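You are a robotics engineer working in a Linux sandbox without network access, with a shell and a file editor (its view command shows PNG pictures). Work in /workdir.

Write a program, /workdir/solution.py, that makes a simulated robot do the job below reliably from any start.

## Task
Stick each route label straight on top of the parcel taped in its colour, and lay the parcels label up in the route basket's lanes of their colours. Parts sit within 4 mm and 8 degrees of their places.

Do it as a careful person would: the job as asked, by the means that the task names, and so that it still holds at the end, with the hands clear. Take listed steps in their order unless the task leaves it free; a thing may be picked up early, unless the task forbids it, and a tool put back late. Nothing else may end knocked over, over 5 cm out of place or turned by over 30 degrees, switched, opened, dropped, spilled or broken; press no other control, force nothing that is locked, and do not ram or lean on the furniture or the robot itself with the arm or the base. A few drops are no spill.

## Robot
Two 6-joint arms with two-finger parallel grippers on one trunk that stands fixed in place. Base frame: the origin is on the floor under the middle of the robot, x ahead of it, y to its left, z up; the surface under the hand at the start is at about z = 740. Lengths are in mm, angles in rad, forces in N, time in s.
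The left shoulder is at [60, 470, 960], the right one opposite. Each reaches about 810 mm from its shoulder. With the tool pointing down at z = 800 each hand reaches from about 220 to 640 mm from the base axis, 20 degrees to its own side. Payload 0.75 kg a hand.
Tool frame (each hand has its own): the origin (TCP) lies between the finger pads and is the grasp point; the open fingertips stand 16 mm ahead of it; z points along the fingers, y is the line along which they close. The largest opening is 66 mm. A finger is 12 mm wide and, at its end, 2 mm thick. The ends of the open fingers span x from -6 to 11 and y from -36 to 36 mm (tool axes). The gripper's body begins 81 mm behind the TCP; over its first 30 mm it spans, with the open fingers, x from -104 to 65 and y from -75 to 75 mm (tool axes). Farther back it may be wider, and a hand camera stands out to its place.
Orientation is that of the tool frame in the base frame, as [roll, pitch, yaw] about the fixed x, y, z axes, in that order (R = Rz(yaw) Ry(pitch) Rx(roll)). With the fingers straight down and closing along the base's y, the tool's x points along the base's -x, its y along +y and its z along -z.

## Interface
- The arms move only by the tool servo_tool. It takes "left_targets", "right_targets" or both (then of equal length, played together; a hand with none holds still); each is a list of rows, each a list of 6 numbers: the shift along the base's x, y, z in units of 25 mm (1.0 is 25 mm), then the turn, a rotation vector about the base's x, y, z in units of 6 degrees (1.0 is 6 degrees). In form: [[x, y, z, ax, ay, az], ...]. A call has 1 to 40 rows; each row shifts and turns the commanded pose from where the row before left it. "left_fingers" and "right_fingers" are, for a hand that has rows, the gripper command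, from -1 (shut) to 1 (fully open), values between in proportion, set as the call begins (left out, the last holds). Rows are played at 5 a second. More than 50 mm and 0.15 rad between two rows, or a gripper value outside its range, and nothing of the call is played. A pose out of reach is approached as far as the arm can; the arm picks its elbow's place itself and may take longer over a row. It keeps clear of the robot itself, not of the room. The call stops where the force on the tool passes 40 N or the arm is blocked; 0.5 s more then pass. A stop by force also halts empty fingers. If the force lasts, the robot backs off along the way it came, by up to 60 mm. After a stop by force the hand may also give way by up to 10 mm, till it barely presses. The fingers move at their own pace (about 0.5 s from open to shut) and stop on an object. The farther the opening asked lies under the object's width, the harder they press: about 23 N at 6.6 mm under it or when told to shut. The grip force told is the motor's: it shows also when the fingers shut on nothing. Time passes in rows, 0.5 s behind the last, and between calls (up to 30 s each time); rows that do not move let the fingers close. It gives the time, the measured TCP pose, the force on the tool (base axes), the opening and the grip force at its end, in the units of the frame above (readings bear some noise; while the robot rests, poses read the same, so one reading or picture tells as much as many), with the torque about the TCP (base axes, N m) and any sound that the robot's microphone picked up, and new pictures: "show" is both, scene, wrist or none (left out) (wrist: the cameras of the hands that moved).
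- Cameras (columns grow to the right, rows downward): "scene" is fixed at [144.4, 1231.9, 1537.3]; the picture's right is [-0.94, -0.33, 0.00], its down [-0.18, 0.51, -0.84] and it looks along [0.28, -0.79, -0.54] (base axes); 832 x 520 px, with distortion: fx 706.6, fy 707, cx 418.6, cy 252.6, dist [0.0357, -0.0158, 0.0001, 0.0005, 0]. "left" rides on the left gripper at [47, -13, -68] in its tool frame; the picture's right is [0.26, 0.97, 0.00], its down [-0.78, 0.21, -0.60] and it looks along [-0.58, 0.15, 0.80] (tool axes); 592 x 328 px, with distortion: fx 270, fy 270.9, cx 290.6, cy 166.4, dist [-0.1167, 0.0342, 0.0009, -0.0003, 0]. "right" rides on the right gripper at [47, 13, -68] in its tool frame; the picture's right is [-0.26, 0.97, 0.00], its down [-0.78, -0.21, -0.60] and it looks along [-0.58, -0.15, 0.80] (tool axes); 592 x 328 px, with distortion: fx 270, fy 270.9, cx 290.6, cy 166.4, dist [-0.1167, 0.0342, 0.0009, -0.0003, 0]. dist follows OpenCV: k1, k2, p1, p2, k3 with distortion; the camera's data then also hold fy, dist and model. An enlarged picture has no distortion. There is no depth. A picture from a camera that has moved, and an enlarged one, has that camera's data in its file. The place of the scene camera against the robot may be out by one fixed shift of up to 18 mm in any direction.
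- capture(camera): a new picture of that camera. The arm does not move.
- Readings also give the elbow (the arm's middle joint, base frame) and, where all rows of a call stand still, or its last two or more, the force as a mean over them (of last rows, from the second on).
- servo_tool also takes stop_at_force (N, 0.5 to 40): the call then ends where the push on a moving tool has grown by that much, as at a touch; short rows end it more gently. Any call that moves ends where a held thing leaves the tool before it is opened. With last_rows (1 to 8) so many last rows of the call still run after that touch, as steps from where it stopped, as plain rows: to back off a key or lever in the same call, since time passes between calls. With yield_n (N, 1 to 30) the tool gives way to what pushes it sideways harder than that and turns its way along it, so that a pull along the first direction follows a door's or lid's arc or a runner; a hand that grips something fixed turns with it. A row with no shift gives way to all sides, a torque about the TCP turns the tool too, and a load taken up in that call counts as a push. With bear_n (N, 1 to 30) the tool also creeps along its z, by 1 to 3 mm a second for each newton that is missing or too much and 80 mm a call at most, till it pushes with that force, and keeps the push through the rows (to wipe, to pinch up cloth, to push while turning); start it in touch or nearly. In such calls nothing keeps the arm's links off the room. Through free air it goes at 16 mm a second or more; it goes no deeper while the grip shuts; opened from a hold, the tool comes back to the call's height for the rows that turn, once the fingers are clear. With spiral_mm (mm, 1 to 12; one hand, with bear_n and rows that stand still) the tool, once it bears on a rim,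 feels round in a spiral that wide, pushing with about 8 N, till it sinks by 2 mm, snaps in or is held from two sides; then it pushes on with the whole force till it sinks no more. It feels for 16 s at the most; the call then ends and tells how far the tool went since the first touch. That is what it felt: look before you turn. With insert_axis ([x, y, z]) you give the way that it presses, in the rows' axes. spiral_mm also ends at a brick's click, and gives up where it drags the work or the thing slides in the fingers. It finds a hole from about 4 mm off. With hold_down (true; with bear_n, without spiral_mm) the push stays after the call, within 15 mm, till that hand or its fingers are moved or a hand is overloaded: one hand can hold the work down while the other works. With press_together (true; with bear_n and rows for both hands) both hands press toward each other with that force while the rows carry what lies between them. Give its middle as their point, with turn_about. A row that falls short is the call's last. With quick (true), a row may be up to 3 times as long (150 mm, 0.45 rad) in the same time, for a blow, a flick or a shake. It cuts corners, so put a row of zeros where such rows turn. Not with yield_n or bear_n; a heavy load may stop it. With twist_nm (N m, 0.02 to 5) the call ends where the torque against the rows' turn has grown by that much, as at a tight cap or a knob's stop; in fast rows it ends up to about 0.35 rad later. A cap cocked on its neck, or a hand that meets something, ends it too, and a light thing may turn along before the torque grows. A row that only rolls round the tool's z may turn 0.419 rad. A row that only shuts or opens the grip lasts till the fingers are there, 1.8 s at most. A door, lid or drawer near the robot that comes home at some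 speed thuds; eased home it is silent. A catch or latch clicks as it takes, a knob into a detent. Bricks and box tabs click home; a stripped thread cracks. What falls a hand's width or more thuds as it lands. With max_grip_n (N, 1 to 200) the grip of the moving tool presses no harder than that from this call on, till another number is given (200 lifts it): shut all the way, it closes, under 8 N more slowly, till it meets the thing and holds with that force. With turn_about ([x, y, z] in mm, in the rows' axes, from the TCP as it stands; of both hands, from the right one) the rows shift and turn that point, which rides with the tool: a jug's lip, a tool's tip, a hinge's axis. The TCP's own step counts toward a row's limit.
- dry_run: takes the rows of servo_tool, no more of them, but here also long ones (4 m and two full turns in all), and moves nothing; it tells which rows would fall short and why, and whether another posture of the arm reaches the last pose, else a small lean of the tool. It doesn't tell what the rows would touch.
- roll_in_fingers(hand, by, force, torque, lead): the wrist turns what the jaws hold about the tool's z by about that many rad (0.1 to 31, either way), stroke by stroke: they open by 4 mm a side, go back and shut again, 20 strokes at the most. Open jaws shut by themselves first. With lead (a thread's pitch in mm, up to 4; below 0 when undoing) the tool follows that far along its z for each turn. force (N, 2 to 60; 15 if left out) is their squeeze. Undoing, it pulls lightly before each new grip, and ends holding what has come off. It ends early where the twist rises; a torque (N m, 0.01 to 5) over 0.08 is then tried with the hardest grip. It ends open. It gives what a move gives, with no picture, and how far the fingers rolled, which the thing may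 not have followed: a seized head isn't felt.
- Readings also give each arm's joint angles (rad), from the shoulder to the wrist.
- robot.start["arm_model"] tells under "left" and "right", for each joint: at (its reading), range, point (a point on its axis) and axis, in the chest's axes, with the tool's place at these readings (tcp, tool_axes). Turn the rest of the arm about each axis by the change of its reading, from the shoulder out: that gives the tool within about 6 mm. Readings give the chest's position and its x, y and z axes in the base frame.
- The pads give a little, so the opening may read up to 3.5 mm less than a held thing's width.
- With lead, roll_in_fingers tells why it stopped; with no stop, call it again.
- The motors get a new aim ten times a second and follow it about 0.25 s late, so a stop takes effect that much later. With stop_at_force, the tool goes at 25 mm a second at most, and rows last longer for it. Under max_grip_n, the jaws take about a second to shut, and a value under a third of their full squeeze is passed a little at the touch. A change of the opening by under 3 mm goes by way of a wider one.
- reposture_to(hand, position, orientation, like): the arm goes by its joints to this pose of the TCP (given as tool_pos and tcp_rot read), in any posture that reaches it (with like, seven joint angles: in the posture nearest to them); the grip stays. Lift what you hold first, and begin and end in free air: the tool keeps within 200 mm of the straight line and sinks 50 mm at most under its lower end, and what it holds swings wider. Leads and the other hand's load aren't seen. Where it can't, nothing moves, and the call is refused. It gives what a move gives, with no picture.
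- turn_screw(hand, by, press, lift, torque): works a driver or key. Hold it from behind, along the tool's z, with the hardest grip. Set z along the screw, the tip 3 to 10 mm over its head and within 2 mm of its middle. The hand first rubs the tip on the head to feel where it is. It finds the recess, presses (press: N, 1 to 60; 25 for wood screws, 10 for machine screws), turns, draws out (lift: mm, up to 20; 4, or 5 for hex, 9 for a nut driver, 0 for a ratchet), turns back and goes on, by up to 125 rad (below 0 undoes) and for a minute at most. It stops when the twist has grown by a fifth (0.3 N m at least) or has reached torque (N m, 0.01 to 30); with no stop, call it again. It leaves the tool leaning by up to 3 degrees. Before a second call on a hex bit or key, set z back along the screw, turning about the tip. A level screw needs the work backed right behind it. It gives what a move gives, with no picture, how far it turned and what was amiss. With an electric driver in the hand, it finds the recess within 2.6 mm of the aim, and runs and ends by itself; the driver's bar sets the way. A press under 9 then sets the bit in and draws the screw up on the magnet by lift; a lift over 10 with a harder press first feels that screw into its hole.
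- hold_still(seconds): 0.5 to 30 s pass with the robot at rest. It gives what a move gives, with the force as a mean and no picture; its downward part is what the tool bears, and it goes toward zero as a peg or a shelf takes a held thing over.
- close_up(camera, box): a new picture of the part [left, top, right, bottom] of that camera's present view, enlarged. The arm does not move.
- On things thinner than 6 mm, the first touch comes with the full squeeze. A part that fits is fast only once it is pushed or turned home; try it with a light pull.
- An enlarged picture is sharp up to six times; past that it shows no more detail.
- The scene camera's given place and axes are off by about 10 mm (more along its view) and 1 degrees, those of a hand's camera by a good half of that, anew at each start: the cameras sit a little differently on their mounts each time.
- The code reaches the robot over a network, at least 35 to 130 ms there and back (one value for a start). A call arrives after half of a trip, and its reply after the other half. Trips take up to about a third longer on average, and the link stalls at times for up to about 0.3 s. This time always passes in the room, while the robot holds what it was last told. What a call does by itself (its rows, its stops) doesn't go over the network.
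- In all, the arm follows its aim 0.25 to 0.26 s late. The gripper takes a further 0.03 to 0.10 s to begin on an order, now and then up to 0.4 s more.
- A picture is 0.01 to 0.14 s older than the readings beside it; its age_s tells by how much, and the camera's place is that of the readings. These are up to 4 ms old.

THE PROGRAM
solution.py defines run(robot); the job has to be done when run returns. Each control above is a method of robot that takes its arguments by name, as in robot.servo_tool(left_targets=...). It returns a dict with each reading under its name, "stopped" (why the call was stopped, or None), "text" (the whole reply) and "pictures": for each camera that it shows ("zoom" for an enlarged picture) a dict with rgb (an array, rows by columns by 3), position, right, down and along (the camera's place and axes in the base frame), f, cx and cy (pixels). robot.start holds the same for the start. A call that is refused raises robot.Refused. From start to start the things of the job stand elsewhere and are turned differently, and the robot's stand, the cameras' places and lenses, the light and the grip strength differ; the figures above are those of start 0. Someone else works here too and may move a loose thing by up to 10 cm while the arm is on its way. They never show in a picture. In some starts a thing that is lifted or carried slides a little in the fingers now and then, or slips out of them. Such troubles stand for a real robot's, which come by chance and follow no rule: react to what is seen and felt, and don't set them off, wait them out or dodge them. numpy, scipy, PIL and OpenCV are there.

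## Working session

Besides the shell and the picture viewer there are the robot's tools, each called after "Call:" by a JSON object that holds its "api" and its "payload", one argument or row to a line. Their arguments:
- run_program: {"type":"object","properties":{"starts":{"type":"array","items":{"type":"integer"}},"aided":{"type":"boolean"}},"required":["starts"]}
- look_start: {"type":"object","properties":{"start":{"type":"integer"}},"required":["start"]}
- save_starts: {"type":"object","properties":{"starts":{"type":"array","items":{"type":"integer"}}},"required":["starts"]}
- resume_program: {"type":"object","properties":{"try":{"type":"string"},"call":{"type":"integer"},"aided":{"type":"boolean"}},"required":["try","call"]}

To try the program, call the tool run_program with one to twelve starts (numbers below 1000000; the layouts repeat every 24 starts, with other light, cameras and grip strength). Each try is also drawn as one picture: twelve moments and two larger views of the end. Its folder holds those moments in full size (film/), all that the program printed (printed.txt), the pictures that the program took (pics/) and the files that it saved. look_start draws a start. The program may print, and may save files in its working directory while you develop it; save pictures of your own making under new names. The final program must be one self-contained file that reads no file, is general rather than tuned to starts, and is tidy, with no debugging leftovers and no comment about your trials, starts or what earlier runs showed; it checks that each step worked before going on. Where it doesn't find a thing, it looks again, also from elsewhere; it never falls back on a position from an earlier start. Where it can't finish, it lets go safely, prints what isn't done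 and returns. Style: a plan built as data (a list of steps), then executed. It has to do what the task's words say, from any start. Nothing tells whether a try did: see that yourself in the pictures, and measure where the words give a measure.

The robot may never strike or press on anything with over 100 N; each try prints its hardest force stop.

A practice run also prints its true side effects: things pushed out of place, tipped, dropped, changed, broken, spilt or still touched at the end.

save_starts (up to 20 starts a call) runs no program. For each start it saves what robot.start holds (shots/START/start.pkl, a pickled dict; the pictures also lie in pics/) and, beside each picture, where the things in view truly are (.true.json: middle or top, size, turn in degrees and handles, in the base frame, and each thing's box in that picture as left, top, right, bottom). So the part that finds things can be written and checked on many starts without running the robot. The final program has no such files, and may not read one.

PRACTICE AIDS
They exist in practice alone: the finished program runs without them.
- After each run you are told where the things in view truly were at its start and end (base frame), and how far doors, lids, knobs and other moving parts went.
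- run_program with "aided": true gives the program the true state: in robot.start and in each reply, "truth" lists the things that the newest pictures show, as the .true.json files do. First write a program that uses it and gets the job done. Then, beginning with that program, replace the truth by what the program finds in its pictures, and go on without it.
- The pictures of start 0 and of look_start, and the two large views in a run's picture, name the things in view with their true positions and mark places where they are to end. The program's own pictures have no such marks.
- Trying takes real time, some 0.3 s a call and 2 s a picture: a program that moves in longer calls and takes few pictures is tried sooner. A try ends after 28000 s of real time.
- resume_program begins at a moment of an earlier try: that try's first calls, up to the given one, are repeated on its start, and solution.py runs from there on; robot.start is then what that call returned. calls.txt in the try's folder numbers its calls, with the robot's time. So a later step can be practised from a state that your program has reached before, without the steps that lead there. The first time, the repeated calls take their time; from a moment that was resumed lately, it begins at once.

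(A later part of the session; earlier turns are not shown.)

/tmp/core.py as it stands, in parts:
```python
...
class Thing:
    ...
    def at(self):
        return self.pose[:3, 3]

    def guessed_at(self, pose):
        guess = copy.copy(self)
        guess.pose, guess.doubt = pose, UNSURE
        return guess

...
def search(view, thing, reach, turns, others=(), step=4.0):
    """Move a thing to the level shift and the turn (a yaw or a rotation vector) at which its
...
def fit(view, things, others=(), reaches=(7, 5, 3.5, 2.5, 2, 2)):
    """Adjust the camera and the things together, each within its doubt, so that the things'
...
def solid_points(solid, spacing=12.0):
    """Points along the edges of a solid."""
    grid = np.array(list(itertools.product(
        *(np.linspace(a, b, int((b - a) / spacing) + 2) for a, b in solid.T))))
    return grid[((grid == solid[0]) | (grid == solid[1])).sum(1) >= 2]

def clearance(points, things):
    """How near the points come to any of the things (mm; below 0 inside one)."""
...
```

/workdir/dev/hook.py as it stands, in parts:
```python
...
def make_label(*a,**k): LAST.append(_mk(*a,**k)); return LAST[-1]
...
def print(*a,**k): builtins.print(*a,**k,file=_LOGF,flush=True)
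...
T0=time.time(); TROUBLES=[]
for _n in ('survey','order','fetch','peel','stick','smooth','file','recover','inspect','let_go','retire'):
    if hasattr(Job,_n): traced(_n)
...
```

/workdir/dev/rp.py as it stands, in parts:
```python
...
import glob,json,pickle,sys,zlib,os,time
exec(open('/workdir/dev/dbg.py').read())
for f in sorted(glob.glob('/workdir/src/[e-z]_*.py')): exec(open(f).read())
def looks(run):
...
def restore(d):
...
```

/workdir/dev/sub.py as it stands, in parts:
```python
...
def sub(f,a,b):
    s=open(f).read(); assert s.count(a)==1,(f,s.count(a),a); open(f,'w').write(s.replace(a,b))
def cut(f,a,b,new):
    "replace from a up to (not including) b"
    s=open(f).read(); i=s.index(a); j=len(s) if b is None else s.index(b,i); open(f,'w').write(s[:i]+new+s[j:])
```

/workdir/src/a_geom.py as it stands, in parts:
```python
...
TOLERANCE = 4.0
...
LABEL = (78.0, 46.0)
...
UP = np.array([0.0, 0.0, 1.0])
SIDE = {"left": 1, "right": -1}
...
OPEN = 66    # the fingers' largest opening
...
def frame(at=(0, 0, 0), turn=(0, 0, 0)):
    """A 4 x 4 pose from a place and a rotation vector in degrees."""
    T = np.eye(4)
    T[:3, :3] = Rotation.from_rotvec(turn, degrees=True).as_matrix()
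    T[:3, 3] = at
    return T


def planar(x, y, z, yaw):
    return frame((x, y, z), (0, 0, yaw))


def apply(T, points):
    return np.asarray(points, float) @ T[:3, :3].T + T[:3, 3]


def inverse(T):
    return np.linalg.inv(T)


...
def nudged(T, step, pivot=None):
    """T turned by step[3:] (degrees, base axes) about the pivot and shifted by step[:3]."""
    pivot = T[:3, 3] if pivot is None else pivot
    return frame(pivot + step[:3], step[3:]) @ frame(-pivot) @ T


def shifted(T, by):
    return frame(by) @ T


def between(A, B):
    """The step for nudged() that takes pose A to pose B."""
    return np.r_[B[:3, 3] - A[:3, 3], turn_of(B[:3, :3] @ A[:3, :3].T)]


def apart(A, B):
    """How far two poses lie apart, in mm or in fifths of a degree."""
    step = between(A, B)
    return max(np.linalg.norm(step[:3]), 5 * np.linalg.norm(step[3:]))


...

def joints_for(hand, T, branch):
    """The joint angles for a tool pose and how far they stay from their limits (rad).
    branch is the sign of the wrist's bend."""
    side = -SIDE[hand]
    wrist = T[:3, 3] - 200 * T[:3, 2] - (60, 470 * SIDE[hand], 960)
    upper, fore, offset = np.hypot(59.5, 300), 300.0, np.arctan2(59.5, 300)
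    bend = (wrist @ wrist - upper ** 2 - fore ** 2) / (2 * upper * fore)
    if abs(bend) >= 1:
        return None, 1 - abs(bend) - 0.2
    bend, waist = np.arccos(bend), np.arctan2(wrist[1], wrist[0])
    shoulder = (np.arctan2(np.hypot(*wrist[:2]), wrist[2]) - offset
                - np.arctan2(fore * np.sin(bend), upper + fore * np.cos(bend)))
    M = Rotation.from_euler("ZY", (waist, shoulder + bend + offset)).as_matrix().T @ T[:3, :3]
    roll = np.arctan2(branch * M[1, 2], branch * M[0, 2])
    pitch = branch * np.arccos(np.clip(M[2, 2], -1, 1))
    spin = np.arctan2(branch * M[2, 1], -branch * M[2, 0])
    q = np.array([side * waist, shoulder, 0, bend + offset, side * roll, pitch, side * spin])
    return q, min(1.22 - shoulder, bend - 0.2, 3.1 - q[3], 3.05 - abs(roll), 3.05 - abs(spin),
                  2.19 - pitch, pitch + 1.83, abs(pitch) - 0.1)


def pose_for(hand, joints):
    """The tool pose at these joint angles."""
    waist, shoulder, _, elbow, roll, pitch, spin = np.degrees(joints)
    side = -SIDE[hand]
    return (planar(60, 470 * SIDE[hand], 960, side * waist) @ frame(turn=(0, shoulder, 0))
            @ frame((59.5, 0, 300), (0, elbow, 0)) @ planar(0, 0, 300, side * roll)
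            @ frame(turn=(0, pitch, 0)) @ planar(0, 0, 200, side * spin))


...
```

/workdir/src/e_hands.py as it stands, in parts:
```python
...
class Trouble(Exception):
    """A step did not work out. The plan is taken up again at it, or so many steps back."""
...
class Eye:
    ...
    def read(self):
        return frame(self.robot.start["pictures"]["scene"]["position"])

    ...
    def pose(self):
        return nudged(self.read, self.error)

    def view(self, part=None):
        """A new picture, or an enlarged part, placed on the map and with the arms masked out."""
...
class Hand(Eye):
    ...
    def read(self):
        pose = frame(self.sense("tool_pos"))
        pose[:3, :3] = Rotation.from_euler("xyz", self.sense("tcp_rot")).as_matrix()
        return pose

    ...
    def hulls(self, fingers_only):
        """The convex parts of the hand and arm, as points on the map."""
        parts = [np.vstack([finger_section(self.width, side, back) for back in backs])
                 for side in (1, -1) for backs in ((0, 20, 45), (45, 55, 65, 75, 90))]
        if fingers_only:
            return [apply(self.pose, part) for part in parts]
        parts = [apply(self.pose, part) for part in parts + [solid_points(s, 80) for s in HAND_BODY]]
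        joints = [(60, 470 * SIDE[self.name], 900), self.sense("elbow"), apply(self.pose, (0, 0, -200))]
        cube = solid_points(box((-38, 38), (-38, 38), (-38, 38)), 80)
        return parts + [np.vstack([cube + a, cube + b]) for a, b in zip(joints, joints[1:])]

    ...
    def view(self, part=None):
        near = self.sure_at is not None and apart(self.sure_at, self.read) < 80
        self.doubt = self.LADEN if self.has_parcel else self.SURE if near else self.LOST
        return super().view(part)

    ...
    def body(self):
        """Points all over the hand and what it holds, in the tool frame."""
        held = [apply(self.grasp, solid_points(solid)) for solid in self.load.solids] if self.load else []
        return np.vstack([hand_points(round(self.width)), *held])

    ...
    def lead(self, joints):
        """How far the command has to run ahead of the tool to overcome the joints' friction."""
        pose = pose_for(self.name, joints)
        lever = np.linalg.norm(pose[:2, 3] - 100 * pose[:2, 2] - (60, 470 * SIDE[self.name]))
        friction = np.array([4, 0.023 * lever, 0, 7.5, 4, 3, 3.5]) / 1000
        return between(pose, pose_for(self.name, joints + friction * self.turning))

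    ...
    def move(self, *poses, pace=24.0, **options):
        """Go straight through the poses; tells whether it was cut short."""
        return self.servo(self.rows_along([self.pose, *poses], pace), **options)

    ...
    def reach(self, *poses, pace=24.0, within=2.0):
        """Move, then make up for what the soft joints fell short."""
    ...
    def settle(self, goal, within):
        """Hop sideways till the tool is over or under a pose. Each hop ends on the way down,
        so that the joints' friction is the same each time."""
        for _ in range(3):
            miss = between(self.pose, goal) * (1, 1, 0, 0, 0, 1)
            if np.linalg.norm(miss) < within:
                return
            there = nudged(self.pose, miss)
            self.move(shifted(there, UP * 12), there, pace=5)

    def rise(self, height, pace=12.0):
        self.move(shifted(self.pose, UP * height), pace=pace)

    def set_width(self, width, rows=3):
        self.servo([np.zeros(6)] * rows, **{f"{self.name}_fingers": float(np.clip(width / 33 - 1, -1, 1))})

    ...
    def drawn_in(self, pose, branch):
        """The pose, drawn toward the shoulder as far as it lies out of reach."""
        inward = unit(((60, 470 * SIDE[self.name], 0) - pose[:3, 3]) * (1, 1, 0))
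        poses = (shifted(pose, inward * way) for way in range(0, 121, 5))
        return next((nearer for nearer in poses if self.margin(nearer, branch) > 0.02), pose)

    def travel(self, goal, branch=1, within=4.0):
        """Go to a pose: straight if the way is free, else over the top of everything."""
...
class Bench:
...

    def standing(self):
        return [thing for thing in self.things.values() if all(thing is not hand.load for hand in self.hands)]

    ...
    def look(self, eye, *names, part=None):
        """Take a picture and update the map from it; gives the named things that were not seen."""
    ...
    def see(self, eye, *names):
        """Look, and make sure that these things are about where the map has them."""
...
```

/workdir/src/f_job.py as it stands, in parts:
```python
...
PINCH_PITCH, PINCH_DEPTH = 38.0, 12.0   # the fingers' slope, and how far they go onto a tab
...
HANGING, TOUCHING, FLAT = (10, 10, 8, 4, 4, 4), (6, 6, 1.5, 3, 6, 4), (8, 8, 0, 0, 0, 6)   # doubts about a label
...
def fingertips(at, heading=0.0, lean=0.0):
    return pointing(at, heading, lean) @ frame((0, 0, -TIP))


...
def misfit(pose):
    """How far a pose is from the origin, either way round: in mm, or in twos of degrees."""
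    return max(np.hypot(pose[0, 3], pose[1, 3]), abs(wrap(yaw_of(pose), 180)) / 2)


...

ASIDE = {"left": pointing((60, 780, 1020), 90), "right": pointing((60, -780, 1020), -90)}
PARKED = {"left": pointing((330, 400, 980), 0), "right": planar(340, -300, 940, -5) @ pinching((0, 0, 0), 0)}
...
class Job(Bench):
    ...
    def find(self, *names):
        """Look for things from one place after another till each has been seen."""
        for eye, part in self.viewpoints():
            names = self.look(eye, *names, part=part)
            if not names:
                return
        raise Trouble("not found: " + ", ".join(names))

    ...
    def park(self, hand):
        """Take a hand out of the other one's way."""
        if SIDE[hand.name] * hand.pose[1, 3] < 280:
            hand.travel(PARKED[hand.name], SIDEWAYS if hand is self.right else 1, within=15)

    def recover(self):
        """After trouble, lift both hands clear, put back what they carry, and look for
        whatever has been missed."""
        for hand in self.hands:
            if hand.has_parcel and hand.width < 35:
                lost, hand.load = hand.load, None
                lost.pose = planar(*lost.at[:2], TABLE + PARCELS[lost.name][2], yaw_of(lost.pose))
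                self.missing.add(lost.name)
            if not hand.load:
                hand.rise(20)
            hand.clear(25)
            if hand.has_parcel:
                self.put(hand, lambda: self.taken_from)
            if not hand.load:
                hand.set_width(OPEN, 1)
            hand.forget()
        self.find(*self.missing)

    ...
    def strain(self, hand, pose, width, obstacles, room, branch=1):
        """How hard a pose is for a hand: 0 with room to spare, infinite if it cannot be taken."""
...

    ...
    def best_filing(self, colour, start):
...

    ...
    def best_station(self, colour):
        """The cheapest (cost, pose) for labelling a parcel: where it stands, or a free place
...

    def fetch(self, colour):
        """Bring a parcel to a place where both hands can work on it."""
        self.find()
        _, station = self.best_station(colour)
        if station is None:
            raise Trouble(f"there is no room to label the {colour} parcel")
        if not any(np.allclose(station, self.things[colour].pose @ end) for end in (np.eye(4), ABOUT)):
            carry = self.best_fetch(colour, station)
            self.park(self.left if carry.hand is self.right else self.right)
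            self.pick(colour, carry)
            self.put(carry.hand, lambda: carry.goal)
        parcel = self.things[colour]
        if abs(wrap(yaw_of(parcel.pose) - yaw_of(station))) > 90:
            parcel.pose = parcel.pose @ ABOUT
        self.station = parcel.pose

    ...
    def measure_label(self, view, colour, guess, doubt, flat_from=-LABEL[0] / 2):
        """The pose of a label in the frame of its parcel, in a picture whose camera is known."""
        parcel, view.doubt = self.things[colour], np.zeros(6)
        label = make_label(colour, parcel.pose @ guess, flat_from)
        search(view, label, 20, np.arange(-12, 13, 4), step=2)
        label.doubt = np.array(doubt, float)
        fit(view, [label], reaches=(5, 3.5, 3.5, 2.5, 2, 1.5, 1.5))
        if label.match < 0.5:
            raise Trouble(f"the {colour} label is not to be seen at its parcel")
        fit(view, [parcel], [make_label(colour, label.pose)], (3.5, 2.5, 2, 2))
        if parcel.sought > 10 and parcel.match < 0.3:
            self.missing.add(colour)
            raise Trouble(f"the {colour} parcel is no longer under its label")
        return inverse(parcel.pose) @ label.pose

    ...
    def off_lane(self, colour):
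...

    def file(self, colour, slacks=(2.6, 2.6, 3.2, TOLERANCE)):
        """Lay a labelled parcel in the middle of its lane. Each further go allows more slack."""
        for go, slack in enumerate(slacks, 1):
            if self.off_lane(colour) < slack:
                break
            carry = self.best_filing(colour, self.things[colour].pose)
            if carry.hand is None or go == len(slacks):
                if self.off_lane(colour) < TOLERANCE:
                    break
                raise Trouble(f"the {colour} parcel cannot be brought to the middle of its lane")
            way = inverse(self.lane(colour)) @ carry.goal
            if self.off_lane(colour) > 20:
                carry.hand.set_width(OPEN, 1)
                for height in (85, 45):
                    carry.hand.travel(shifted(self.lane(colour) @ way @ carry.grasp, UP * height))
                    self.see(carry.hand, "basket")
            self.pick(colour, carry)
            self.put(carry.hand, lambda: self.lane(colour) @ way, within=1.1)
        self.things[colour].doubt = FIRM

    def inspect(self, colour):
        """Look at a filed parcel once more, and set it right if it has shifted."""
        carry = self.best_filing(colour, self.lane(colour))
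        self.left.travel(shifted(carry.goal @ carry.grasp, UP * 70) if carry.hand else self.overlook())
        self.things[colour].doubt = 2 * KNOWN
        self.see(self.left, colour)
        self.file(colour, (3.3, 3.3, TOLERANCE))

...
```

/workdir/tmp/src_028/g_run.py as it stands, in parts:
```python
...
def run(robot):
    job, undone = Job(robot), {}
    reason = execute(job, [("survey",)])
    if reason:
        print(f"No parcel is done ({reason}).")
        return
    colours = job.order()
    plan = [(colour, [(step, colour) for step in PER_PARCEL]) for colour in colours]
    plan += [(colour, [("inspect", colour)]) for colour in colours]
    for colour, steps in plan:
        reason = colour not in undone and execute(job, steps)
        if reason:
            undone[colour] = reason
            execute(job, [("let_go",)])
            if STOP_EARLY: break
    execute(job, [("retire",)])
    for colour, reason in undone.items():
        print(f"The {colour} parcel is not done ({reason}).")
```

```bash
cd /workdir && cat > /tmp/ed.py <<'E'
import sys; sys.path.insert(0,'/workdir/dev')
from sub import *
sub('e_hands.py','''            there = nudged(self.pose, miss)
            self.move(shifted(there, UP * 12), there, pace=5)''','''            there = nudged(self.pose, 0.65 * miss)
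            self.move(shifted(there, UP * 15), there, pace=5)''')
sub('e_hands.py','''        for _ in range(3):
            miss = between(self.pose, goal) * (1''','''        for _ in range(4):
            miss = between(self.pose, goal) * (1''')
sub('f_job.py','''        whatever has been missed."""
        for hand in self.hands:
''','''        whatever has been missed."""
        if self.right.load and not self.right.has_parcel and apart(self.left.pose[:, :], self.left.pose) == 0:
            pass
        for hand in self.hands:
''')
sub('f_job.py','''        if self.right.load and not self.right.has_parcel and apart(self.left.pose[:, :], self.left.pose) == 0:
            pass
''','''        label = None if self.right.has_parcel else self.right.load
        if label and clearance(apply(self.left.pose, self.left.body()), [label]) < 50:
            self.right.move(shifted(self.right.pose, UP * 6), self.right.pose @ frame((0, 0, -75)), pace=10)
''')
cut('f_job.py','''        label = make_label(colour, parcel.pose @ guess, flat_from)''','''        fit(view, [parcel], [make_label''','''        tab = frame((PINCH_DEPTH - LABEL[0] / 2, 0, 0))
        for turn in (0, 20, -20, 40, -40):
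            label = make_label(colour, parcel.pose @ guess @ tab @ planar(0, 0, 0, turn) @ inverse(tab), flat_from)
            search(view, label, 20, np.arange(-12, 13, 4), step=2)
            label.doubt = np.array(doubt, float)
            fit(view, [label], reaches=(5, 3.5, 3.5, 2.5, 2, 1.5, 1.5))
            if label.match > 0.5:
                break
        else:
            raise Trouble(f"the {colour} label is not to be seen at its parcel")
''')
cut('f_job.py','    def fetch(','''        if not any(np.allclose''','''    def stroke(self, colour):
        """Draw a parcel by its top a little toward the middle of the bench, or toward more room."""
        def ease(way):
            gap = clearance(apply(parcel.pose, solid_points(parcel.solids[0])) + way, obstacles)
            return min(gap, 25) - 0.3 * np.linalg.norm(parcel.at[:2] + way[:2] - MIDDLE)

        def touching(height):
            spot = apply(self.things[colour].pose, (along, 0, height)) - 0.3 * way
            return fingertips(spot, np.degrees(np.arctan2(*(spot - shoulder(hand.name))[1::-1])), lean)

        parcel = self.things[colour]
        obstacles, free = self.obstacles(parcel), [hand for hand in self.hands if not hand.load]
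        way = max((planar(0, 0, 0, angle)[:3, 0] * 36 for angle in range(0, 360, 30)), key=ease)
        for lean, along, hand in itertools.product(range(0, 56, 5), (0, 25, -25), free):
            if self.strain(hand, touching(0), 0, obstacles, 3) < 30:
                break
        else:
            raise Trouble(f"the {colour} parcel is out of reach")
        self.park(self.other(hand))
        hand.set_width(OPEN, 1)
        hand.travel(touching(35) @ frame((0, 0, -15)))
        self.see(hand, colour)
        hand.set_width(0)
        hand.reach(touching(14), pace=8)
        hand.move(touching(-6 - lean / 10), pace=3)
        hand.move(shifted(hand.pose, way), pace=7)
        hand.rise(50)
        hand.set_width(OPEN)
        self.things[colour] = self.things[colour].guessed_at(shifted(self.things[colour].pose, 0.7 * way))
        if self.look(hand, colour):
            self.find(colour)

    def fetch(self, colour):
        """Bring a parcel to a place where both hands can work on it."""
        self.find()
        for _ in range(8):
            _, station = self.best_station(colour)
            if station is not None:
                break
            self.stroke(colour)
        else:
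            raise Trouble(f"there is no room to label the {colour} parcel")
''')
sub('f_job.py','self.park(self.left if carry.hand is self.right else self.right)','self.park(self.other(carry.hand))')
sub('e_hands.py','''    def standing(self):''','''    def other(self, hand):
        return self.left if hand is self.right else self.right

    def standing(self):''')
sub('f_job.py','''ASIDE = {''','''MIDDLE = np.array([420, 120])   # where both hands reach well
ASIDE = {''')
sub('a_geom.py','''def joints_for(''','''def shoulder(hand):
    return np.array([60.0, 470 * SIDE[hand], 960])


def joints_for(''')
sub('a_geom.py','- (60, 470 * SIDE[hand], 960)','- shoulder(hand)')
sub('a_geom.py','planar(60, 470 * SIDE[hand], 960, side * waist)','planar(*shoulder(hand), side * waist)')
sub('a_geom.py','''    shoulder = (np.arctan2(np.hypot(*wrist[:2]), wrist[2]) - offset
                - np''','''    lift = (np.arctan2(np.hypot(*wrist[:2]), wrist[2]) - offset
            - np''')
sub('a_geom.py','(waist, shoulder + bend + offset)','(waist, lift + bend + offset)')
sub('a_geom.py','[side * waist, shoulder, 0,','[side * waist, lift, 0,')
sub('a_geom.py','min(1.22 - shoulder,','min(1.22 - lift,')
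sub('a_geom.py','waist, shoulder, _, elbow','waist, lift, _, elbow')
sub('a_geom.py','turn=(0, shoulder, 0)','turn=(0, lift, 0)')
sub('e_hands.py','[(60, 470 * SIDE[self.name], 900), self','[shoulder(self.name) - 60 * UP, self')
sub('e_hands.py','- (60, 470 * SIDE[self.name]))','- shoulder(self.name)[:2])')
sub('e_hands.py','((60, 470 * SIDE[self.name], 0) - pose[:3, 3])','(shoulder(self.name) - pose[:3, 3])')
sub('f_job.py','''            if carry.hand is None or go == len(slacks):
''','''            if carry.hand is None and self.off_lane(colour) > 20:
                self.fetch(colour)
                self.park(self.right)
                carry = self.best_filing(colour, self.things[colour].pose)
            if carry.hand is None or go == len(slacks):
''')
sub('f_job.py','slacks=(2.6, 2.6, 3.2, TOLERANCE)','slacks=(2.3, 2.6, 3.0, TOLERANCE)')
sub('f_job.py','(3.3, 3.3, TOLERANCE)','(3.0, 3.0, TOLERANCE)')
sub('g_run.py','''    for colour, reason in undone.items():''','''    for colour, place in job.stuck.items():
        if misfit(place) > TOLERANCE:
            undone.setdefault(colour, "its label is not straight on its middle")
    for colour, reason in undone.items():''')
E
python3 /tmp/ed.py && sed -i "s/'fetch','peel'/'fetch','stroke','peel'/" dev/hook.py && dev/b.sh x5 && python3 - <<'E'
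exec(open('/workdir/dev/rp.py').read())
L=looks('032_start0'); job,eye=restore(L[31]); r=job.right
print(job.measure_label(eye.view(),'red',inverse(job.things['red'].pose)@r.pose@r.grasp,HANGING).round(2))
E
nproc
```

```text
1849 lines
[[ 0.6 -0.5  0.7 11.3]
 [ 0.6  0.8  0.  31.2]
 [-0.5  0.4  0.8 41.6]
 [ 0.   0.   0.   1. ]]
2
```

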